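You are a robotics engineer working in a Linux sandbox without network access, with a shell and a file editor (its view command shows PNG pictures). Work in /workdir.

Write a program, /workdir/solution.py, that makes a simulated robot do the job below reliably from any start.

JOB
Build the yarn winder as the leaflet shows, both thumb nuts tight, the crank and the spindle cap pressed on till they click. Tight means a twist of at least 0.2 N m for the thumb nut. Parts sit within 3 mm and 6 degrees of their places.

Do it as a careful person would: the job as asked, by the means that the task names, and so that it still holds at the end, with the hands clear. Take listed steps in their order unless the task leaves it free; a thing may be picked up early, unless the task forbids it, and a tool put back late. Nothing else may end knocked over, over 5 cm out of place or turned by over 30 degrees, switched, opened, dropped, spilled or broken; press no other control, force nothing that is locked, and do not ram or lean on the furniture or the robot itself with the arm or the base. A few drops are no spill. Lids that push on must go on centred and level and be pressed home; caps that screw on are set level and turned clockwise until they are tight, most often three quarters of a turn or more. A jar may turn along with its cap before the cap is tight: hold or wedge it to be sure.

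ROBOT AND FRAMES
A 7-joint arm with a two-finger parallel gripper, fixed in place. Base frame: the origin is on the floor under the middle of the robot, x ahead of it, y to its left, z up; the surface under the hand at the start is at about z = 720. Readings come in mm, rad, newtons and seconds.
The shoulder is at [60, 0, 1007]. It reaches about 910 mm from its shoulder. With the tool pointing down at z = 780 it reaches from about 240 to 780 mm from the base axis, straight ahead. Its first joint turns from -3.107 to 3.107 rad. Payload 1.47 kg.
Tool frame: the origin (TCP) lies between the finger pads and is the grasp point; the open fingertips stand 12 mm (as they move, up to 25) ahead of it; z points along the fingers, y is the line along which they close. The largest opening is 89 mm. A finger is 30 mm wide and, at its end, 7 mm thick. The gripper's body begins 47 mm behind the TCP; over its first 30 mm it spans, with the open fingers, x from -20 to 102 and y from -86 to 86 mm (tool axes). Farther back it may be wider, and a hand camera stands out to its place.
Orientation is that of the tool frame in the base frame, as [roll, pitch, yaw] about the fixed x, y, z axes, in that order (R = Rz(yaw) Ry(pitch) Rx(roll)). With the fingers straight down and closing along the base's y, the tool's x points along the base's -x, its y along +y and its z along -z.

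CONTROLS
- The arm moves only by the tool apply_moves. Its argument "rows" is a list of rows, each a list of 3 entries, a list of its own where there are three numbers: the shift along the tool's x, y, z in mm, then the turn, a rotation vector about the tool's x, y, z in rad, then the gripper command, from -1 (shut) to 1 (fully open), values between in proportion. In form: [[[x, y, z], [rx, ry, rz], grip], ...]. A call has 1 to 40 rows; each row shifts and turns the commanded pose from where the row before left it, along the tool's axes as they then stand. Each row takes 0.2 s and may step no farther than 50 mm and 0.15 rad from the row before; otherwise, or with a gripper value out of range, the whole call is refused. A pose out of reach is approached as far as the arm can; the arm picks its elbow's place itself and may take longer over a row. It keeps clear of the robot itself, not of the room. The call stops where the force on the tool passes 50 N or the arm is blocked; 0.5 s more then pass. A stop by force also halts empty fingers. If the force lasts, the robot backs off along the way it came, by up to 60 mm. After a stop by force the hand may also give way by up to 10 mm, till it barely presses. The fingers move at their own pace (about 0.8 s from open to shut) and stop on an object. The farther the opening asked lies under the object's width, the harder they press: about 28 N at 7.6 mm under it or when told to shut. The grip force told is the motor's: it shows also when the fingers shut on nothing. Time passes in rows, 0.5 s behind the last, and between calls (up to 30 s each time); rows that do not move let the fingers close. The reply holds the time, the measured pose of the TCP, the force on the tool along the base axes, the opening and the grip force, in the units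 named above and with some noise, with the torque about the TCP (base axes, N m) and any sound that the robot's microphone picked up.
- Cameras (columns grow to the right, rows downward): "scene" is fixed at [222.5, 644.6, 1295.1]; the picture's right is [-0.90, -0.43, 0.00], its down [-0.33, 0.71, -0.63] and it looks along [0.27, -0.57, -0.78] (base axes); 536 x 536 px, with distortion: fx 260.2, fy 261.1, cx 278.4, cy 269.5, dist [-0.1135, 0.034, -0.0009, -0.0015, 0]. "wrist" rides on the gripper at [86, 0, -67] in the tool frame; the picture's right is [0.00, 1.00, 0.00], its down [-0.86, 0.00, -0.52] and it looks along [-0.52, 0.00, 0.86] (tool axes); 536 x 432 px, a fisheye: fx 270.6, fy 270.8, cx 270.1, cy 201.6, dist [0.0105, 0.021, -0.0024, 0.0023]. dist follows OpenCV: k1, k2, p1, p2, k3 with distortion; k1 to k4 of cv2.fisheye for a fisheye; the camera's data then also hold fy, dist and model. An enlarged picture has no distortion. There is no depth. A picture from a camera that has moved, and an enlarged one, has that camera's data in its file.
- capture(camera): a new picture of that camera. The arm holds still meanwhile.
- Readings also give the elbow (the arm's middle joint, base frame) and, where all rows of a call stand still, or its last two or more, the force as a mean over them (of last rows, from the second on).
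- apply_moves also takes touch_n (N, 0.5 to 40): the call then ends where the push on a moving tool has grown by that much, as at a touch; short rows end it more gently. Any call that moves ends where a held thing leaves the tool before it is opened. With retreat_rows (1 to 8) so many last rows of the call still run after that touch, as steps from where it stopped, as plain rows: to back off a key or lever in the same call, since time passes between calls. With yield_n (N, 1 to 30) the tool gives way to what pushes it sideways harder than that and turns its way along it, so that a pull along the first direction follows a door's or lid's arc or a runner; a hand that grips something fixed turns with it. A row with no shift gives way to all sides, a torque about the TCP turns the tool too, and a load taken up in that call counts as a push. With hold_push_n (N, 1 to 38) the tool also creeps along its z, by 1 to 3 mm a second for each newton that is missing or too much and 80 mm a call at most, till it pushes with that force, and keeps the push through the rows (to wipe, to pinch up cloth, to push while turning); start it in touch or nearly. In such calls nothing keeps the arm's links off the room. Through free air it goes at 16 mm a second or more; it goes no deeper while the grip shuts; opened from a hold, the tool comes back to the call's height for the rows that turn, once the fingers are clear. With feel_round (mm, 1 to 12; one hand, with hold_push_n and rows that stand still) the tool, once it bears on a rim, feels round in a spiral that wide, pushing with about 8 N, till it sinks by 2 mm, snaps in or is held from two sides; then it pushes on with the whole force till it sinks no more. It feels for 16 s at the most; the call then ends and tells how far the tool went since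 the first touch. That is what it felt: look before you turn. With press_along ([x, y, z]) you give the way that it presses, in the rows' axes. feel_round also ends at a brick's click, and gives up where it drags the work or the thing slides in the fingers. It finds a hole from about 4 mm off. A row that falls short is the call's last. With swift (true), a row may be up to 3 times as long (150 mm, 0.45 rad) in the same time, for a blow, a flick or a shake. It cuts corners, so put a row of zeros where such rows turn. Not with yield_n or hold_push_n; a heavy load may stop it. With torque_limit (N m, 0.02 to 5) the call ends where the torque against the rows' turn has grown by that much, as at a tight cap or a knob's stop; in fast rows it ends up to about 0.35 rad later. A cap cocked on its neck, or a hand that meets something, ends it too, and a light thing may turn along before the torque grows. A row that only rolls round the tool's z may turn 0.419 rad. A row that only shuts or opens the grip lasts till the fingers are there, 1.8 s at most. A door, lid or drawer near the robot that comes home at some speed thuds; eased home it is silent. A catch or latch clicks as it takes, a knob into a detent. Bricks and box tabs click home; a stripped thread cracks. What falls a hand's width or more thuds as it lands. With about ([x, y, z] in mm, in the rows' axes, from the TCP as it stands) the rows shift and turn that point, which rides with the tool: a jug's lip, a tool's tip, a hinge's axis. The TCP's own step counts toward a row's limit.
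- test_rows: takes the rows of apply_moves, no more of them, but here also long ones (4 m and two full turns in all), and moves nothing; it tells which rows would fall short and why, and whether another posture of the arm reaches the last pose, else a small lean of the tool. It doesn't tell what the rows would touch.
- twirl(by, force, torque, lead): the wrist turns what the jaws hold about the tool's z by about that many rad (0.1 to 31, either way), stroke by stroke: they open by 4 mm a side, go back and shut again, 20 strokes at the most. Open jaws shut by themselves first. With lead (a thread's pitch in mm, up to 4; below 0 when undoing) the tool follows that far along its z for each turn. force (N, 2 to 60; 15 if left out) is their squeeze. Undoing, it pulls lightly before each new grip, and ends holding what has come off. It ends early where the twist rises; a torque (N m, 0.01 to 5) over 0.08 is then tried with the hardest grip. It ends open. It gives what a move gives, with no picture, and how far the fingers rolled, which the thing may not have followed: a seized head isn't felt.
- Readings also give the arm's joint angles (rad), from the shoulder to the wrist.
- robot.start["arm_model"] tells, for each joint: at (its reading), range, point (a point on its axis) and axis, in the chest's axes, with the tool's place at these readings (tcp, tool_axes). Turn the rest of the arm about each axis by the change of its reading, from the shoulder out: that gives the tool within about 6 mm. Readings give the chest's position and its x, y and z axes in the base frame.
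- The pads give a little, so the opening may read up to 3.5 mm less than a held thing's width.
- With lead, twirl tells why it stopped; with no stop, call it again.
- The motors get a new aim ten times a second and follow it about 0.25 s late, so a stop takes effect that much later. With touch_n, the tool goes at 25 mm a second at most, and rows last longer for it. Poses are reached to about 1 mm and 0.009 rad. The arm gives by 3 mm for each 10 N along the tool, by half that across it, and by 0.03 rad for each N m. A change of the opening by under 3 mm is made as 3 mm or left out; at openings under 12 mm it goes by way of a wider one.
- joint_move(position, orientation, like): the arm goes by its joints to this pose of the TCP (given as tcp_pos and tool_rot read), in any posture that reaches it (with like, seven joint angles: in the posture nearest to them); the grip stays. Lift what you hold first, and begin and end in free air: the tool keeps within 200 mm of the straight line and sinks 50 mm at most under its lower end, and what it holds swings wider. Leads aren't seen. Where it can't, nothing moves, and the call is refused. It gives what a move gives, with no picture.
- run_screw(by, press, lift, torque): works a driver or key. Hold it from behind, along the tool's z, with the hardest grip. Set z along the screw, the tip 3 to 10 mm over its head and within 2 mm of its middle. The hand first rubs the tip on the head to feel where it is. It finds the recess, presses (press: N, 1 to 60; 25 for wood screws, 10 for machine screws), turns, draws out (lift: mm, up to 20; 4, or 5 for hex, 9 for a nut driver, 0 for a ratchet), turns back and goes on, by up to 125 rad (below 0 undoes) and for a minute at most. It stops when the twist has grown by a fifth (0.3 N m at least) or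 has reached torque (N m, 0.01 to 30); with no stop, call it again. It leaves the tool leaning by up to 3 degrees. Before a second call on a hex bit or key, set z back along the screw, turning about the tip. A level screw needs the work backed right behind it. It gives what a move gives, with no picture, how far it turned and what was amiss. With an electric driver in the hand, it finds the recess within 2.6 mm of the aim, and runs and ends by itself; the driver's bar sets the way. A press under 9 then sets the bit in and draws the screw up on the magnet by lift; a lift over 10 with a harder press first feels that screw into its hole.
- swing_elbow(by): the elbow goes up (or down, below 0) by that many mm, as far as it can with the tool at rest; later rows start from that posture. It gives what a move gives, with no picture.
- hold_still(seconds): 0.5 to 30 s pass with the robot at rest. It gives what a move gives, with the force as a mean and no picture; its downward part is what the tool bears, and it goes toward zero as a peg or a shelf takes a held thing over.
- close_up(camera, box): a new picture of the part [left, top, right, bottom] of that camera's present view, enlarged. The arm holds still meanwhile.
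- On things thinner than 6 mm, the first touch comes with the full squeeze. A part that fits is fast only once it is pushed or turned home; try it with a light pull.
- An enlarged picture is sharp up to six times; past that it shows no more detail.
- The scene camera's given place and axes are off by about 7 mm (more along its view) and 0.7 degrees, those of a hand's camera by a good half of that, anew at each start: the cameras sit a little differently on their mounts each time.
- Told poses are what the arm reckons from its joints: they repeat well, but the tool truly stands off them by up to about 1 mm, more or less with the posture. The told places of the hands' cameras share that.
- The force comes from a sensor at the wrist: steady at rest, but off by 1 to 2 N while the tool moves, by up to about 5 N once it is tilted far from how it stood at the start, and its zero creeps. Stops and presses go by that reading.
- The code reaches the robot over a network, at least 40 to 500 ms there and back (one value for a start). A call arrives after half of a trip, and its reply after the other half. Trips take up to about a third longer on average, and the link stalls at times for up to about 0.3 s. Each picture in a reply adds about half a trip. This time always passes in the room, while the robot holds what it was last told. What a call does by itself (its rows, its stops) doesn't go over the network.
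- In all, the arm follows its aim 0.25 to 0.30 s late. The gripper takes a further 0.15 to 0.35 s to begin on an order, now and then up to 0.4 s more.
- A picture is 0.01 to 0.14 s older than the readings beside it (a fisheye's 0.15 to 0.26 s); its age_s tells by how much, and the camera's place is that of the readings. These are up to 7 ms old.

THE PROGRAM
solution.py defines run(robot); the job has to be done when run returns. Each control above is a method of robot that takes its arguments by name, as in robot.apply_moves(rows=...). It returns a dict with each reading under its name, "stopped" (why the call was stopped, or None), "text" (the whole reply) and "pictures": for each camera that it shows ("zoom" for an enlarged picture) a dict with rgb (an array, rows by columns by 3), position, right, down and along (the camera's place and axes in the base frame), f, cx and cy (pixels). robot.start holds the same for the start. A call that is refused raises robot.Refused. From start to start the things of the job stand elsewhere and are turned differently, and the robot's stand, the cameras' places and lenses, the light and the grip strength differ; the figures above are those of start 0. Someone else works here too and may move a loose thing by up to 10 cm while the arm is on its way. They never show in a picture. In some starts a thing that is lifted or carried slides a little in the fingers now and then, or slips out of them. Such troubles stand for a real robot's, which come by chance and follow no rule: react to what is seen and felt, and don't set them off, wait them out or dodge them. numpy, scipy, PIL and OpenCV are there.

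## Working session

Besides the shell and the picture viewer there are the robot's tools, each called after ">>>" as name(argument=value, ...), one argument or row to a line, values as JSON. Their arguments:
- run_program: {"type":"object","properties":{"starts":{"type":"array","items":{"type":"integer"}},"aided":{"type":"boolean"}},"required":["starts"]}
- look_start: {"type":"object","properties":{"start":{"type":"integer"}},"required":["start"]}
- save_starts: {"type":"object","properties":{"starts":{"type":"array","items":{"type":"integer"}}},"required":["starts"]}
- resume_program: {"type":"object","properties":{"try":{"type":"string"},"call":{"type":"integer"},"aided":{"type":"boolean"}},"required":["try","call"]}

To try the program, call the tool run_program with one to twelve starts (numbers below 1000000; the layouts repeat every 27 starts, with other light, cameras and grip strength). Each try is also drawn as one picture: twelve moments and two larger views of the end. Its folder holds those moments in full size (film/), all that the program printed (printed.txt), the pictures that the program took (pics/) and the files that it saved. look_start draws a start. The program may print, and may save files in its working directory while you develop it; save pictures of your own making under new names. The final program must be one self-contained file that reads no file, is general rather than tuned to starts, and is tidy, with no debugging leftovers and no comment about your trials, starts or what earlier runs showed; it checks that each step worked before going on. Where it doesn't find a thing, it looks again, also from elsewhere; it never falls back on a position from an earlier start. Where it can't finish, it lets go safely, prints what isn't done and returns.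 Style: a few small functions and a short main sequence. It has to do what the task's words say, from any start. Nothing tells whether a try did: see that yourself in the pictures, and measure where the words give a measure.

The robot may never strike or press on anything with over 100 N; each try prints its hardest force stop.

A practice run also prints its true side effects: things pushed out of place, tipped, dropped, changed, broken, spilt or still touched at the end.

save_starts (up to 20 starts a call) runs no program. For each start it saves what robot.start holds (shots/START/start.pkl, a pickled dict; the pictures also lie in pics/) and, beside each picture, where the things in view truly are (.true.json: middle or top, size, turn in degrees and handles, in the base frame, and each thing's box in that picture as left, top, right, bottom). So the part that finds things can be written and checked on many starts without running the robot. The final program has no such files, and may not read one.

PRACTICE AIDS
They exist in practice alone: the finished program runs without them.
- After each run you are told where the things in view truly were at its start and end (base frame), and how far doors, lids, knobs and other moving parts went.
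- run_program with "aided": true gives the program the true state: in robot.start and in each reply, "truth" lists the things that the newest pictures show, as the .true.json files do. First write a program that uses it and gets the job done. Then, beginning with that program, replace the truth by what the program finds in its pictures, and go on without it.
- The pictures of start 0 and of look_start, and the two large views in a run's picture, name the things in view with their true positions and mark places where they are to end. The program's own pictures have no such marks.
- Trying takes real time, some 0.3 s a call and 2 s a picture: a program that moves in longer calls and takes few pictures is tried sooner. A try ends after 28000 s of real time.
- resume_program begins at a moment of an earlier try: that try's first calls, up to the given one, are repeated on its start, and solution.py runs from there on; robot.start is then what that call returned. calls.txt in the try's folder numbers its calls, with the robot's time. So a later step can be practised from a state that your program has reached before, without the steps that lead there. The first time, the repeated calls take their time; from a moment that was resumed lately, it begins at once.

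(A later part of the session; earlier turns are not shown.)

>>> run_program(
  starts=[18,19,21,22],
)

```text
start 18: the program ran to its end; ended at 3861 s after 1788 calls; force stops 2, the hardest at 50 N; side effects: none; picture: runs/025_start18/film.png
truly, at the start (base frame, mm): red gear middle [232.0, 455.0, 747.0], turned 62.0 degrees; blue gear middle [413.0, 591.0, 735.0], turned -44.0 degrees; spindle gear middle [598.0, -42.0, 796.0], turned 62.0 degrees; gear bridge middle [424.0, 204.0, 734.0], turned -53.0 degrees; cone platter middle [656.0, 146.0, 729.0], turned -31.0 degrees; winding cone middle [740.0, 228.0, 761.0], turned -16.0 degrees; tall yarn guide middle [591.0, 64.0, 794.0], turned 50.0 degrees; short yarn guide middle [552.0, 18.0, 772.0], turned 50.0 degrees; thumb nut middle [566.0, 450.0, 727.0], turned 162.0 degrees; thumb nut middle [531.0, 205.0, 727.0], turned -20.0 degrees; winder crank middle [692.0, 52.0, 730.0], turned -148.0 degrees; spindle cap middle [376.0, 344.0, 729.0], turned 154.0 degrees; bridge rest middle [424.0, 204.0, 725.0], turned -53.0 degrees; guide block middle [572.0, 41.0, 732.0], turned -40.0 degrees
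truly, at the end (base frame, mm): red gear middle [477.0, 393.0, 772.0], turned 32.0 degrees; blue gear middle [524.0, 346.0, 760.0], turned 20.0 degrees; spindle gear middle [554.0, 315.0, 821.0], turned -14.0 degrees; gear bridge middle [513.0, 358.0, 762.0], turned -45.0 degrees; cone platter middle [555.0, 316.0, 797.0], turned 145.0 degrees; winding cone middle [555.0, 316.0, 847.0], turned -9.0 degrees; tall yarn guide middle [643.0, 203.0, 728.0], turned 130.0 degrees; short yarn guide middle [603.0, 224.0, 770.0], turned 134.0 degrees; thumb nut middle [590.0, 280.0, 773.0], turned -13.0 degrees; thumb nut middle [435.0, 435.0, 773.0], turned -29.0 degrees; winder crank middle [289.0, 443.0, 740.0], turned 34.0 degrees; spindle cap middle [554.0, 315.0, 898.0], turned -153.0 degrees; guide block middle [570.0, 42.0, 732.0], turned -39.0 degrees; bridge rest middle [423.0, 203.0, 725.0], turned -52.0 degrees; leaflet middle [739.0, 486.0, 853.0], turned -40.0 degrees
red gear: it slipped from the fingers
blue gear: it slipped from the fingers
spindle gear: it slipped from the fingers
gear bridge: it slipped from the fingers
left thumb nut: it slipped from the fingers
left thumb nut: it slipped from the fingers
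winder crank: it slipped from the fingers
cone platter: it slipped from the fingers
winding cone: it slipped from the fingers
spindle cap: it slipped from the fingers
spindle cap: there is no way to grasp it
spindle cap: there is no way to grasp it
spindle cap: it does not go on
tall yarn guide: it slipped from the fingers
tall yarn guide: it slipped from the fingers
tall yarn guide: there is no way to grasp it
tall yarn guide: there is no way to grasp it
tall yarn guide: there is no way to grasp it
tall yarn guide: there is no way to grasp it
FAILED tall yarn guide
The yarn winder is built.

start 19: the program ran to its end; ended at 533 s after 177 calls; force stops 0; side effects: none; picture: runs/025_start19/film.png
truly, at the start (base frame, mm): red gear middle [206.0, 524.0, 747.0], turned -15.0 degrees; blue gear middle [394.0, 633.0, 735.0], turned -132.0 degrees; spindle gear middle [491.0, 134.0, 796.0], turned -147.0 degrees; gear bridge middle [375.0, 312.0, 734.0], turned -44.0 degrees; cone platter middle [537.0, 214.0, 729.0], turned -45.0 degrees; winding cone middle [608.0, 52.0, 761.0], turned 33.0 degrees; tall yarn guide middle [691.0, 215.0, 794.0], turned 28.0 degrees; short yarn guide middle [639.0, 186.0, 772.0], turned 28.0 degrees; thumb nut middle [346.0, 247.0, 727.0], turned 87.0 degrees; thumb nut middle [344.0, 590.0, 727.0], turned 63.0 degrees; winder crank middle [332.0, 496.0, 730.0], turned 175.0 degrees; spindle cap middle [768.0, 133.0, 729.0], turned -153.0 degrees; guide block middle [665.0, 200.0, 732.0], turned -62.0 degrees; bridge rest middle [375.0, 312.0, 725.0], turned -44.0 degrees
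truly, at the end (base frame, mm): red gear middle [316.0, 492.0, 766.0], turned 4.0 degrees; blue gear middle [394.0, 633.0, 735.0], turned -132.0 degrees; spindle gear middle [491.0, 134.0, 796.0], turned -147.0 degrees; gear bridge middle [375.0, 312.0, 734.0], turned -44.0 degrees; cone platter middle [537.0, 214.0, 729.0], turned -45.0 degrees; winding cone middle [608.0, 52.0, 761.0], turned 33.0 degrees; tall yarn guide middle [691.0, 215.0, 794.0], turned 28.0 degrees; short yarn guide middle [639.0, 186.0, 772.0], turned 28.0 degrees; thumb nut middle [346.0, 247.0, 727.0], turned 87.0 degrees; thumb nut middle [344.0, 590.0, 727.0], turned 63.0 degrees; winder crank middle [334.0, 495.0, 730.0], turned 173.0 degrees; spindle cap middle [768.0, 133.0, 729.0], turned -153.0 degrees; red braiding bobbin middle [212.0, 679.0, 738.0], turned -45.0 degrees; green braiding bobbin middle [167.0, 617.0, 738.0], turned -45.0 degrees; yellow braiding bobbin middle [273.0, 723.0, 738.0], turned -45.0 degrees; blue braiding bobbin middle [106.0, 573.0, 738.0], turned -45.0 degrees
red gear: it slipped from the fingers
red gear: it is nowhere to be seen
red gear: it is nowhere to be seen
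red gear: it is nowhere to be seen
red gear: it is nowhere to be seen
Stopped: the red gear could not be fitted. Not done: red gear, blue gear, spindle gear, gear bridge, left thumb nut, right thumb nut, winder crank, cone platter, winding cone, spindle cap, tall yarn guide, short yarn guide.

start 21: the program ran to its end; ended at 3274 s after 1620 calls; force stops 0; side effects: none; picture: runs/025_start21/film.png
truly, at the start (base frame, mm): red gear middle [170.0, 426.0, 747.0], turned -39.0 degrees; blue gear middle [525.0, 518.0, 735.0], turned 56.0 degrees; spindle gear middle [762.0, 255.0, 796.0], turned -78.0 degrees; gear bridge middle [364.0, 223.0, 734.0], turned -45.0 degrees; cone platter middle [559.0, 116.0, 729.0], turned -51.0 degrees; winding cone middle [669.0, 342.0, 761.0], turned -166.0 degrees; tall yarn guide middle [722.0, 106.0, 794.0], turned 19.0 degrees; short yarn guide middle [665.0, 87.0, 772.0], turned 19.0 degrees; thumb nut middle [337.0, 166.0, 727.0], turned 16.0 degrees; thumb nut middle [616.0, 395.0, 727.0], turned 8.0 degrees; winder crank middle [460.0, 242.0, 730.0], turned 161.0 degrees; spindle cap middle [385.0, 288.0, 729.0], turned -164.0 degrees; blue braiding bobbin middle [106.0, 502.0, 738.0], turned -45.0 degrees; green braiding bobbin middle [167.0, 547.0, 738.0], turned -45.0 degrees; bridge rest middle [364.0, 223.0, 725.0], turned -45.0 degrees; red braiding bobbin middle [53.0, 555.0, 738.0], turned -45.0 degrees
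truly, at the end (base frame, mm): red gear middle [477.0, 393.0, 772.0], turned -71.0 degrees; blue gear middle [524.0, 346.0, 760.0], turned -23.0 degrees; spindle gear middle [554.0, 315.0, 821.0], turned -45.0 degrees; gear bridge middle [513.0, 357.0, 762.0], turned -45.0 degrees; cone platter middle [554.0, 316.0, 797.0], turned -74.0 degrees; winding cone middle [554.0, 315.0, 847.0], turned 51.0 degrees; tall yarn guide middle [541.0, 136.0, 728.0], turned -165.0 degrees; short yarn guide middle [603.0, 225.0, 770.0], turned 136.0 degrees; thumb nut middle [590.0, 280.0, 773.0], turned 56.0 degrees; thumb nut middle [435.0, 435.0, 773.0], turned 151.0 degrees; winder crank middle [461.0, 376.0, 808.0], turned -44.0 degrees; spindle cap middle [554.0, 315.0, 898.0], turned 159.0 degrees; guide block middle [693.0, 97.0, 732.0], turned -71.0 degrees; bridge rest middle [364.0, 223.0, 725.0], turned -45.0 degrees; leaflet middle [728.0, 540.0, 853.0], turned -43.0 degrees
red gear: it slipped from the fingers
blue gear: it slipped from the fingers
spindle gear: it slipped from the fingers
gear bridge: it slipped from the fingers
left thumb nut: it slipped from the fingers
left thumb nut: it has moved
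left thumb nut: it slipped from the fingers
left thumb nut: it slipped from the fingers
right thumb nut: it does not come tight
winder crank: it slipped from the fingers
cone platter: it slipped from the fingers
winding cone: it slipped from the fingers
winding cone: the grasp missed
winding cone: it slipped from the fingers
spindle cap: it slipped from the fingers
tall yarn guide: it slipped from the fingers
tall yarn guide: there is no way to grasp it
tall yarn guide: it slipped from the fingers
tall yarn guide: there is no way to grasp it
tall yarn guide: there is no way to grasp it
tall yarn guide: there is no way to grasp it
FAILED tall yarn guide
The yarn winder is built.

start 22: the program ran to its end; ended at 3136 s after 1553 calls; force stops 0; side effects: none; picture: runs/025_start22/film.png
truly, at the start (base frame, mm): red gear middle [179.0, 470.0, 747.0], turned 131.0 degrees; blue gear middle [442.0, 636.0, 735.0], turned 59.0 degrees; spindle gear middle [800.0, 362.0, 796.0], turned -146.0 degrees; gear bridge middle [314.0, 328.0, 734.0], turned -49.0 degrees; cone platter middle [520.0, 284.0, 729.0], turned -139.0 degrees; winding cone middle [548.0, 543.0, 761.0], turned -125.0 degrees; tall yarn guide middle [565.0, 197.0, 794.0], turned 72.0 degrees; short yarn guide middle [546.0, 140.0, 772.0], turned 72.0 degrees; thumb nut middle [348.0, 582.0, 727.0], turned -132.0 degrees; thumb nut middle [230.0, 618.0, 727.0], turned -123.0 degrees; winder crank middle [650.0, 285.0, 730.0], turned 150.0 degrees; spindle cap middle [668.0, 188.0, 729.0], turned 86.0 degrees; guide block middle [556.0, 168.0, 732.0], turned -18.0 degrees; bridge rest middle [314.0, 328.0, 725.0], turned -49.0 degrees
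truly, at the end (base frame, mm): red gear middle [442.0, 499.0, 772.0], turned 109.0 degrees; blue gear middle [489.0, 452.0, 760.0], turned 45.0 degrees; spindle gear middle [519.0, 421.0, 821.0], turned 102.0 degrees; gear bridge middle [478.0, 463.0, 762.0], turned -45.0 degrees; cone platter middle [519.0, 421.0, 797.0], turned -56.0 degrees; winding cone middle [519.0, 421.0, 847.0], turned 130.0 degrees; tall yarn guide middle [663.0, 372.0, 728.0], turned -33.0 degrees; short yarn guide middle [568.0, 330.0, 770.0], turned 135.0 degrees; thumb nut middle [399.0, 541.0, 773.0], turned -50.0 degrees; thumb nut middle [555.0, 386.0, 773.0], turned 146.0 degrees; winder crank middle [426.0, 482.0, 808.0], turned -44.0 degrees; spindle cap middle [519.0, 421.0, 898.0], turned 172.0 degrees; guide block middle [555.0, 168.0, 732.0], turned -19.0 degrees; leaflet middle [680.0, 632.0, 853.0], turned -50.0 degrees; bridge rest middle [314.0, 328.0, 725.0], turned -49.0 degrees
red gear: it slipped from the fingers
red gear: there is no way to grasp it
blue gear: it slipped from the fingers
spindle gear: it slipped from the fingers
gear bridge: it slipped from the fingers
left thumb nut: it slipped from the fingers
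left thumb nut: the grasp missed
left thumb nut: it slipped from the fingers
right thumb nut: it slipped from the fingers
winder crank: it slipped from the fingers
cone platter: it slipped from the fingers
winding cone: it slipped from the fingers
spindle cap: it slipped from the fingers
tall yarn guide: it slipped from the fingers
tall yarn guide: it slipped from the fingers
tall yarn guide: there is no way to grasp it
tall yarn guide: there is no way to grasp it
tall yarn guide: there is no way to grasp it
tall yarn guide: there is no way to grasp it
FAILED tall yarn guide
The yarn winder is built.
```

```bash
cd /workdir && wc -l src/* && cat build.sh
```

```text
  221 src/a_geom.py
   91 src/b_parts.py
  135 src/c_vision.py
  122 src/d_search.py
  174 src/e_arm.py
  142 src/f_room.py
   92 src/g_plan.py
  316 src/h_bench.py
  377 src/i_job.py
 1670 total
#!/bin/bash
# build.sh [final | 'python line for the dev hooks']
cd /workdir
if [ "$1" = final ]; then cat src/[a-y]_*.py > solution.py; else cat src/[a-y]_*.py z_dev.py | sed "s|^#DROPLINE|$1|" > solution.py; fi
python3 -m py_compile solution.py && python3 -m pyflakes solution.py 2>/dev/null; wc -l solution.py
```

```bash
cd /workdir && python3 brief.py 025
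```

```text
025_start18 |red c2 DROP UT ID.74@0 |red c2 g-0 =0.0 |blue c4 DROP UT ID.05@0 ID.77@0 |blue c4 g0 =0.1 |spindle c2 THUD DROP UT ID.53@97 |spindle:- |spindle:- |spindle c19 l-2/-3 g0 |spindle c18 l-27/70 g7 ROCK g8 ROCK g-2 =-0.1 |bridge c8 DROP UT ID.64@1 |bridge c8 g17 g0 =0.3 |left c4 DROP UT ID.79@178 |left:- |left:- |left:- |left:- |left:- |left:- |left:- |left:- |left:- |left:- |left:- |left:- |left:- |left:- |left:- |left:- |left:- |left:- |left:- |left:- |left:- |left:- |left:- |left:- |left:- |left:- |left c11 l1/-0 THUD DROP UT ID.78@178 |left:- |left:- |left:- |left:- |left:- |left:- |left:- |left:- |left:- |left:- |left:- |left:- |left:- |left:- |left:- |left:- |left:- |left:- |left:- |left:- |left:- |left:- |left:- |left:- |left:- |left:- |left c16 l-2/0 g-1 UT ID.79@179 |left:- |left:- |left:- |left:- |left:- |left:- |left:- |left:- |left:- |left:- |left:- |left:- |left:- |left:- |left:- |left:- |left:- |left:- |left:- |left c22 l59/-40 g-0 UT ID.69@88 |left:- |left:- |left:- |left:- |left:- |left:- |left c10 l8/-30 g1 UT ID.88@0 |left c4 g6 =6.5 P.27 P.31 =0.4 |right c8 g7 =5.9 P.20 P.31 =0.1 |crank:- |crank:- |crank c23 l4/4 DROP UT ID.56@91 |crank:- |crank:- |crank c23 l4/4 g-1 |crank:- |crank c26 l62/-30 g0 |crank c4 g10 g10 g11 FR =1.9 SNAP PH =0.2 |platter c16 l40/40 DROP UT ID.11@0 ID.41@140 ID.10@0 ID.17@180 ID.26@173 ID.08@0 ID.14@180 |platter:- |platter:- |platter:- |platter:- |platter:- |platter:- |platter c16 l-10/70 g-2 UT ID.65@180 |platter:- |platter:- |platter:- |platter:- |platter:- |platter:- |platter:- |platter:- |platter:- |platter:- |platter:- |platter c20 l-40/70 g-0 UT ID.48@1 ID.56@1 |platter c15 l39/40 g-1 =-1.1 |cone c3 l10/10 DROP UT ID.69@0 |cone c3 l10/10 g1 =-0.6 |cap c4 THUD DROP UT ID.36@9 ID.52@76 |cap:- |cap:- |cap:-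 |cap:- |cap:- |cap:- |cap:- |cap:- UT ID.66@111 |cap:- |cap:- |cap:- |cap:- |cap:- |cap:- |cap:- |cap:- |cap:- |cap:- |cap:- |cap:- UT ID.70@109 |cap:- |cap:- |cap:- |cap:- |cap:- |cap:- |cap c30 l-17/0 POP g1 UT ID.41@84 ID.64@38 |cap c23 l1/30 g11 g11 g12 FR g12 g12 g12 g12 g12 g12 g11 FR g11 g11 g11 g11 g11 g11 g12 FR g12 g12 g12 g37 UT ID.72@1 |cap c4 g2 SNAP =0.4 |tall c2 DROP UT ID.16@0 ID.77@0 |tall c2 DROP UT ID.63@89 |tall:- |tall:- |tall:- |tall:- |tall:- |tall:- |tall:- |tall:- FAILED |short c2 g14 g14 g14 FR =-0.7
025_start19 |red c3 DROP UT ID.30@4 ID.13@131 UT ID.03@0 ID.18@131 ID.29@2 UT ID.14@37 ID.17@131 ID.15@131 UT ID.15@19 ID.27@1 ID.14@131 FAILED
025_start21 |red c2 DROP UT ID.67@0 |red c2 g-1 =-0.1 |blue c4 DROP UT ID.63@0 |blue c4 g-1 =0.2 |spindle c4 l10/10 DROP UT ID.54@0 |spindle c3 l10/10 g-0 =-1.1 |bridge c8 DROP UT ID.75@7 |bridge c12 l-16/-10 s4 g31 g0 =-0.1 |left c5 DROP UT ID.64@99 |left c18 l-19/80 UT ID.31@93 ID.78@179 |left:- |left:- |left:- |left:- |left:- |left:- |left:- |left:- |left:- |left:- |left:- |left:- |left:- |left:- |left:- |left:- |left:- |left:- |left:- |left:- |left:- |left:- |left:- |left:- |left:- |left:- |left c11 l1/0 DROP UT ID.62@176 |left:- |left:- |left:- |left:- |left:- |left:- |left:- |left:- |left:- |left:- |left:- |left:- |left:- |left:- |left:- |left:- |left:- |left:- |left:- |left:- |left:- |left:- |left:- |left:- |left:- |left:- |left c12 l-4/-0 g1 UT ID.65@180 |left:- |left:- |left:- |left:- |left:- |left:- |left:- |left:- |left:- |left:- |left:- |left:- |left:- |left:- |left:- |left:- |left:- |left:- |left:- |left c23 l60/-40 g-0 UT ID.65@90 |left:- |left:- |left:- |left:- |left:- |left:- |left c10 l-0/-40 g1 UT ID.77@0 |left c4 SLIP UT ID.00@0 ID.74@0 |left c4 g6 =6.0 P.29 =-0.1 |right c6 g9 g6 =5.0 P.24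 P.24 =-0.0 P.24 P.32 =-1.3 |crank:- |crank:- |crank c23 l4/4 DROP UT ID.53@92 |crank:- |crank c27 l62/-30 g-1 |crank c4 g11 g10 g11 FR SNAP =-0.1 |platter c15 l40/40 DROP UT ID.13@0 ID.64@0 |platter c15 l40/40 g-2 =-1.4 |cone c2 DROP UT ID.64@98 |cone c19 l-17/80 |cone c26 l-17/80 SLIP UT ID.59@98 |cone c18 l-17/80 g1 =-0.8 |cap c4 THUD DROP UT ID.74@0 |cap c10 g1 SNAP =0.3 |tall c3 DROP UT ID.55@79 |tall:- |tall:- |tall:- |tall c19 l11/0 THUD DROP UT ID.48@90 ID.48@90 ID.62@90 |tall:- |tall:- |tall:- |tall c22 g-0 |tall:- |tall:- |tall:- |tall:- FAILED |short c3 g15 g0 =-0.7
025_start22 |red c2 DROP UT ID.60@129 |red:- |red:- |red:- |red:- |red:- |red:- |red:- |red:- |red:- |red:- |red:- |red:- UT ID.64@0 |red c2 g0 =-0.4 |blue c5 l10/10 DROP UT ID.68@0 |blue c5 l9/10 g-0 =-0.3 UT ID.08@97 ID.51@1 |spindle c8 l29/30 DROP UT ID.35@92 ID.55@97 |spindle:- |spindle:- |spindle c20 l12/13 g1 |spindle c20 l-25/70 g24 g1 =0.1 |bridge c7 DROP UT ID.76@0 |bridge c9 g0 =0.5 |left c4 DROP UT ID.55@56 |left c14 l4/60 UT ID.78@0 |left c5 DROP UT ID.90@3 |left c8 l2/-0 g7 =6.2 P.03 P.03 P.31 =-0.0 UT ID.69@179 |right:- |right:- |right:- |right:- |right:- |right:- |right:- |right:- |right:- |right:- |right:- |right:- |right:- |right:- |right:- |right:- |right:- |right:- |right:- |right:- |right:- |right:- |right:- |right:- |right:- |right c32 l-29/60 SLIP UT ID.79@179 |right:- |right:- |right:- |right:- |right:- |right:- |right:- |right:- |right:- |right:- |right:- |right:- |right:- |right:- |right:- |right:- |right:- |right:- |right:- |right:- |right:- |right:- |right:- |right:- |right:- |right:- |right c11 g1 UT ID.78@179 |right:- |right:- |right:- |right:- |right:- |right:- |right:- |right:- |right:- |right:- |right:- |right:- |right:- |right:- |right:- |right:- |right:- |right:- |right:-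 |right:- |right:- |right:- |right:- |right:- |right:- |right c32 l-29/60 g-0 UT ID.80@0 |right c6 g6 =5.8 P.02 P.31 =-0.4 |crank:- |crank:- |crank c23 l4/4 DROP UT ID.54@0 |crank:- |crank c12 l-10/-10 g18 UT ID.63@1 |crank c4 g12 g11 g12 FR SNAP =-0.5 |platter c15 l40/40 THUD DROP UT ID.22@160 ID.65@178 |platter:- |platter:- |platter:- |platter:- |platter:- |platter:- |platter:- |platter:- |platter:- |platter:- |platter:- |platter c20 l-39/70 g-1 UT ID.60@0 |platter c15 l40/40 g-1 =-0.9 |cone c3 l10/10 THUD DROP UT ID.23@3 ID.64@97 |cone:- |cone c17 l47/-50 g26 UT ID.78@0 |cone c2 g0 =-0.6 |cap c4 DROP UT ID.47@1 ID.68@1 |cap c5 l-1/-0 g1 SNAP =0.7 |tall c2 DROP UT ID.57@90 |tall c28 l-20/70 DROP UT ID.62@90 |tall:- |tall:- |tall:- |tall:- |tall:- |tall:- |tall:- |tall:- FAILED |short c2 g-1 =-0.5
```

```bash
cd /workdir && cat src/a_geom.py src/b_parts.py
```

```text
"""Builds the yarn winder of the leaflet.

Lengths are in mm, angles in rad, forces in N; poses are 4 x 4 matrices.
"""
from dataclasses import dataclass
from functools import lru_cache
from itertools import islice, product

import cv2
import numpy as np
from scipy.spatial.transform import Rotation

TABLE = 720.0
SHOULDER = np.array([60.0, 0.0, 1007.0])
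OPEN = 88.8
DEG = np.pi / 180
inv = np.linalg.inv
norm = np.linalg.norm


class Trouble(Exception):
    """A step did not go as planned."""


# ---------------------------------------------------------------- poses

def frame(place=(0, 0, 0), axes=np.eye(3)):
    pose = np.eye(4)
    pose[:3, :3], pose[:3, 3] = axes, place
    return pose


def shift(x=0.0, y=0.0, z=0.0):
    return frame((x, y, z))


def turn(x=0.0, y=0.0, z=0.0):
    return frame(axes=Rotation.from_rotvec((x, y, z)).as_matrix())


def nudge(step):
    """The pose made of a shift and a rotation vector."""
    return frame(step[:3], Rotation.from_rotvec(step[3:6]).as_matrix())


def step_of(pose):
    return np.r_[pose[:3, 3], Rotation.from_matrix(pose[:3, :3]).as_rotvec()]


def carry(pose, points):
    return np.asarray(points) @ pose[:3, :3].T + pose[:3, 3]


def unit(vectors):
    return vectors / (norm(vectors, axis=-1, keepdims=True) + 1e-12)


def wrap(angle, period=2 * np.pi):
    return (angle + period / 2) % period - period / 2


def bearing(place):
    return np.arctan2(place[1] - SHOULDER[1], place[0] - SHOULDER[0])


def yaw(pose):
    return np.arctan2(pose[1, 0], pose[0, 0])


def tool(place, heading, lean=0.0):
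    """Fingers down, the camera toward heading; a lean swings the fingers that way."""
    return shift(*place) @ turn(z=heading) @ turn(y=-lean) @ turn(x=np.pi)


def heading_of(pose):
    return np.arctan2(pose[0, 1], -pose[1, 1])


def lean_of(pose):
    return np.arctan2(pose[2, 0], -pose[2, 2])


# ---------------------------------------------------------------- shapes
# edges(eye) gives points and tangents of what a camera sees as lines,
# holds(points) tells what is inside, skin(gap) samples the surface.

def spread(low, high, gap):
    return np.linspace(low, high, int(np.ceil(abs(high - low) / gap)) + 1)


def circle(radius, z, x=0.0, y=0.0, count=32):
    angle = (np.arange(count) + 0.5) * 2 * np.pi / count
    cos, sin = np.cos(angle), np.sin(angle)
    return np.c_[x + radius * cos, y + radius * sin, z + 0 * cos], np.c_[-sin, cos, 0 * cos]


def stroke(start, end, count):
    start, end = np.array(start, float), np.array(end, float)
    share = (np.arange(count)[:, None] + 0.75) / (count + 0.5)
    return start + (end - start) * share, np.tile(unit(end - start), (count, 1))


def joined(lines):
    return tuple(np.vstack(column) for column in zip(*lines))


class Mark:
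    """Lines on a surface."""
    colour = None

    def __init__(self, *lines):
        self.points, self.tangents = joined(lines)

    def edges(self, eye):
        return self.points, self.tangents

    def holds(self, points):
        return np.zeros(points.shape[:-1], bool)

    def skin(self, gap):
        return self.points


class Wire(Mark):
    """A round wire along lines."""

    def __init__(self, radius, *lines):
        super().__init__(*lines)
        self.radius = radius

    def edges(self, eye):
        aside = self.radius * unit(np.cross(self.tangents, eye - self.points))
        return joined([(self.points + side * aside, self.tangents) for side in (-1, 1)])

    def skin(self, gap):
        ways = np.vstack([np.eye(3), -np.eye(3)])
        return (self.points[:, None] + self.radius * ways).reshape(-1, 3)


class Box:
    def __init__(self, xs, ys, zs, colour=None):
        self.low, self.high = np.sort(np.array([xs, ys, zs], float)).T
        self.colour = colour

    def edges(self, eye):
        corners = np.array(list(product(*zip(self.low, self.high))))
        pairs = [(corners[i], corners[i | bit]) for bit in (1, 2, 4) for i in range(8) if not i & bit]
        return joined([stroke(a, b, int(np.clip(norm(b - a) / 4, 3, 30))) for a, b in pairs])

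    def holds(self, points):
        return np.all((points > self.low + 0.12) & (points < self.high - 0.12), -1)

    def skin(self, gap):
        axes = [spread(a, b, gap) for a, b in zip(self.low, self.high)]
        points = np.stack(np.meshgrid(*axes), -1).reshape(-1, 3)
        return points[((points == self.low) | (points == self.high)).any(1)]


class Rod:
    """A turned part along z; the profile lists (z, radius) from its foot up."""

    def __init__(self, profile, colour=None, x=0.0, y=0.0):
        self.profile, self.colour, self.x, self.y = np.array(profile, float), colour, x, y

    def edges(self, eye):
        lines = [circle(radius, z, self.x, self.y) for z, radius in self.profile]
        away = complex(eye[0] - self.x, eye[1] - self.y) + 1e-6
        for (z0, r0), (z1, r1) in zip(self.profile, self.profile[1:]):
            cos = (r0 + (r1 - r0) * (eye[2] - z0) / (z1 - z0)) / abs(away) if z1 - z0 > 2.5 else 1
            for side in (-1, 1) if abs(cos) < 0.9 else ():
                way = np.exp(1j * (np.angle(away) + side * np.arccos(cos)))
                ends = [(self.x + r * way.real, self.y + r * way.imag, z) for z, r in ((z0, r0), (z1, r1))]
                lines.append(stroke(*ends, int(np.clip((z1 - z0) / 3, 5, 20))))
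        return joined(lines)

    def holds(self, points):
        radius = np.interp(points[..., 2], *self.profile.T, left=0, right=0)
        within = (points[..., 2] > self.profile[0, 0] + 0.12) & (points[..., 2] < self.profile[-1, 0] - 0.12)
        return within & (np.hypot(points[..., 0] - self.x, points[..., 1] - self.y) < radius - 0.12)

    def skin(self, gap):
        path = np.vstack([[self.profile[0, 0], 0], self.profile, [self.profile[-1, 0], 0]])
        rings = [ring for a, b in zip(path, path[1:]) for ring in np.linspace(a, b, int(norm(b - a) / gap) + 2)]
        return np.vstack([circle(r, z, self.x, self.y, int(6.3 * r / gap) + 4)[0] for z, r in rings])


def teeth(count):
    """The top outline of a 10 mm thick gear of module 3, with a tooth along x."""
    pitch, lines = 1.5 * count, []
    for k, side in product(range(count), (-1, 1)):
        flank = carry(turn(z=2 * np.pi * k / count), [
            (pitch - 3.5, 2.3 * side, 10), (pitch - 0.3, 2.0 * side, 10),
            (pitch + 0.3, 1.85 * side, 10), (pitch + 2.5, 0.7 * side, 10)])
        lines += [stroke(*flank[:2], 2), stroke(*flank[2:], 2)]
    return Mark(*lines)


@lru_cache(maxsize=None)
def skin(shape, gap):
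    return np.vstack([piece.skin(gap) for piece in shape])


# ---------------------------------------------------------------- the hand

def fingertip(width):
    """How far the fingertips stand ahead of the TCP at this opening."""
    return np.sqrt(55 ** 2 - (width / 2 - 8.9) ** 2) - 30


@lru_cache(maxsize=None)
def hand_shape(width, tip):
    half = width / 2
    shape = [Box((-21, 29), (-52, 52), (-75, -47)), Box((-37, 37), (-54, 54), (-181, -75)),
             Box((-57, -33), (-17, 17), (-121, -82)), Box((72, 111), (-13, 13), (-103, -65)),
             Wire(7, stroke((34, 0, -125), (85, 0, -91), 12)), Rod([(-260, 52), (-181, 52)])]
    for side in (-1, 1):
        knuckle = (0, side * (half + 43), -55 - 0.36 * max(width - 25, 0))
        shape += [Box((-16, 16), (side * half, side * (half + 7)), (tip - 11, tip)),
                  Box((-16, 16), (side * half, side * (half + 13.5)), (tip - 46, tip - 11)),
                  Wire(9, stroke((0, side * (half + 11), tip - 44), knuckle, 10))]
    return tuple(shape)


# ---------------------------------------------------------------- the kit
# Each part stands on z = 0. The base's x runs toward the guides' rings, its y to the back.

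X, Y, Z = np.eye(3)
RED_PIN, BLUE_PIN, SPINDLE_PIN, POSTS = -50.0, 16.6, 59.2, (-110.0, 110.0)
BASE = (
    Box((-135, 180), (-56, 56), (0, 22), "tan"),
    *[Rod([(22, 8), (25, 8), (25, 4), (49, 4)], x=x) for x in (RED_PIN, BLUE_PIN, SPINDLE_PIN)],
    *[Rod([(22, 7), (38, 7), (38, 2.9), (54.5, 2.9)], x=x) for x in POSTS],
    *[Rod([(22, 11.8), (22.2, 11.8)], colour, 158, y) for colour, y in (("purple", 30), ("orange", -30))],
    Mark(*[circle(4, 22.8, x, y, 16) for x in (-120, 120) for y in (-42, 42)],
         *[circle(3.7, 22.2, 158, y, 16) for y in (-30, 30)]))
BRIDGE_REST = tuple(Box((x - 7, x + 7), (-26, 26), (0, 18)) for x in (-85, 85))
GUIDE_BLOCK = (Box((-55, 55), (-25, 25), (0, 24), "black"),)


@dataclass(eq=False)
class Part:
    name: str
    shape: tuple
    seat: np.ndarray            # its pose on the base
    entry: float                # how far over its seat it meets what takes it
    grips: tuple                # (point, line of closing, width)
    spare_grips: tuple          # good for moving it about, not for fitting it
    tilts: tuple = ()           # the other ways in which it can rest, in degrees from upright
    tipping: tuple = ()         # tilts from which it falls toward upright
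    turns: int = 24             # it fits in so many turns about its axis
    round: bool = True          # no picture tells its turn


def across(*levels):
    """Grips across the axis, each given as (height, width)."""
    return tuple(((0, 0, z), Y, width) for z, width in levels)


def endwise(length):
    return (((0, 0, length / 2), Z, length),)


def gear(name, colour, count, hub, pin, grips, spare_grips, tilt, *marks):
    root = 1.5 * count - 3.75
    shape = (Rod([(0, root), (10, root)], colour), Rod([(10, 9), *hub], colour), teeth(count), *marks)
    return Part(name, shape, shift(pin, 0, 25), 24, grips, spare_grips, (tilt,), (30,) * (tilt > 100), count, False)


def nut(name, post):
    shape = (Rod([(0, 8), (6, 8), (6, 13), (13, 13), (14, 12.1)], "brass"), Mark(circle(3.3, 14), circle(3.3, 0)))
    return Part(name, shape, shift(post, 0, 46), 9, across((12, 26)), across((7, 26)) + endwise(14),
                (50, 90, 180), (70, 80))


def guide(name, colour, height, y):
    points, tangents = circle(7.75, 0, count=24)
    eye = points[:, ::-1] + (0, 0, height - 10.8), tangents[:, ::-1]
    shape = (Rod([(0, 3.5), (16, 3.5)]), Rod([(16, 8), (46, 8), (48, 6)], colour),
             Wire(1.75, stroke((0, 0, 48), (0, 0, height - 20), 24)), Wire(2.2, eye))
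    sleeve = [((0, 0, 40), carry(turn(z=angle * DEG), Y), 16) for angle in (0, -20, 20, -40, 40)]
    grips = (((0, 0, height - 6), X, 5), *sleeve, *across((height - 10.8, 20)))
    return Part(name, shape, shift(158, y, 6), 16, grips, across((22, 16)), (90,), (), 2, False)


RED = gear("red gear", "red", 28, [(42, 9), (43, 8), (43, 5), (54, 5), (55, 4)], RED_PIN,
           across((36, 18)), across((52, 10)), 131)
BLUE = gear("blue gear", "blue", 16, [(29, 9), (30, 8)], BLUE_PIN,
            across((28, 18)), across((5, 53)), 132, Mark(circle(4.25, 30)))
SPINDLE = gear("spindle gear", "yellow", 12, [(43.5, 9), (43.5, 5), (143.4, 5), (143.4, 3.5), (153, 3.5)], SPINDLE_PIN,
               across((112, 10), (75, 10), (36, 18)), across((135, 10), (5, 41)), 97)
BRIDGE = Part("gear bridge", (
    Box((-125, 125), (-17, 17), (0, 8), "grey"),
    Mark(*[circle(9.6, 8, x) for x in (RED_PIN, BLUE_PIN, SPINDLE_PIN)], *[circle(3.3, 8, x, 0, 16) for x in POSTS])),
    shift(0, 0, 38), 140, (((-15, 0, 7), Y, 34),), tuple(((x, 0, 7), Y, 34) for x in (15, -40, 40)), turns=1, round=False)
NUTS = nut("left thumb nut", POSTS[0]), nut("right thumb nut", POSTS[1])
CRANK = Part("winder crank", (
    Rod([(0, 12), (14, 12)], "black"), Box((-7, 7), (-57, -10), (0, 8), "black"),
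    Rod([(8, 5), (12, 8), (36, 8), (40, 5)], "brown", y=-49), Mark(circle(5.2, 14))),
    shift(RED_PIN, 0, 68), 12, (((0, 0, 13), X, 24),),
    (*endwise(14), *[((0, -49, 28), unit(Y + side * 0.07 * X), 16) for side in (-1, 1)], ((0, -49, 30), X, 16)),
    turns=1, round=False)
PLATTER = Part("cone platter", (
    Rod([(0, 40), (4.8, 40), (4.8, 24), (18.2, 24)], "tan"), Mark(circle(5.3, 18.2), circle(5.3, 0))),
    shift(SPINDLE_PIN, 0, 68.5), 109.5, across((17, 48)), across((2.5, 80)), (180,), (60, 70))
CONE = Part("winding cone", (Rod([(0, 23.5), (81, 13.5), (82, 12.5)], "brown"), Mark(circle(5.3, 82))),
            shift(SPINDLE_PIN, 0, 86.5), 91.5, across((62, 35)), across((40, 40), (15, 46)) + endwise(82), (97,))
CAP = Part("spindle cap", (Rod([(0, 11), (14, 11)], "black"), Mark(circle(3.7, 0, count=16), circle(1, 18, count=2))),
           shift(SPINDLE_PIN, 0, 168.5), 9.5, across((12, 22)), across((3, 22)) + endwise(18), (90, 180))
GUIDES = guide("tall yarn guide", "purple", 132, 30), guide("short yarn guide", "orange", 87, -30)
STEPS = (RED, BLUE, SPINDLE, BRIDGE, *NUTS, CRANK, PLATTER, CONE, CAP, *GUIDES)
SQUAT = (RED, BLUE, *NUTS, PLATTER, CAP)
GUIDE_SOCKETS = dict(zip(GUIDES, (shift(30, 0, 8), shift(-30, 0, 8))))
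```

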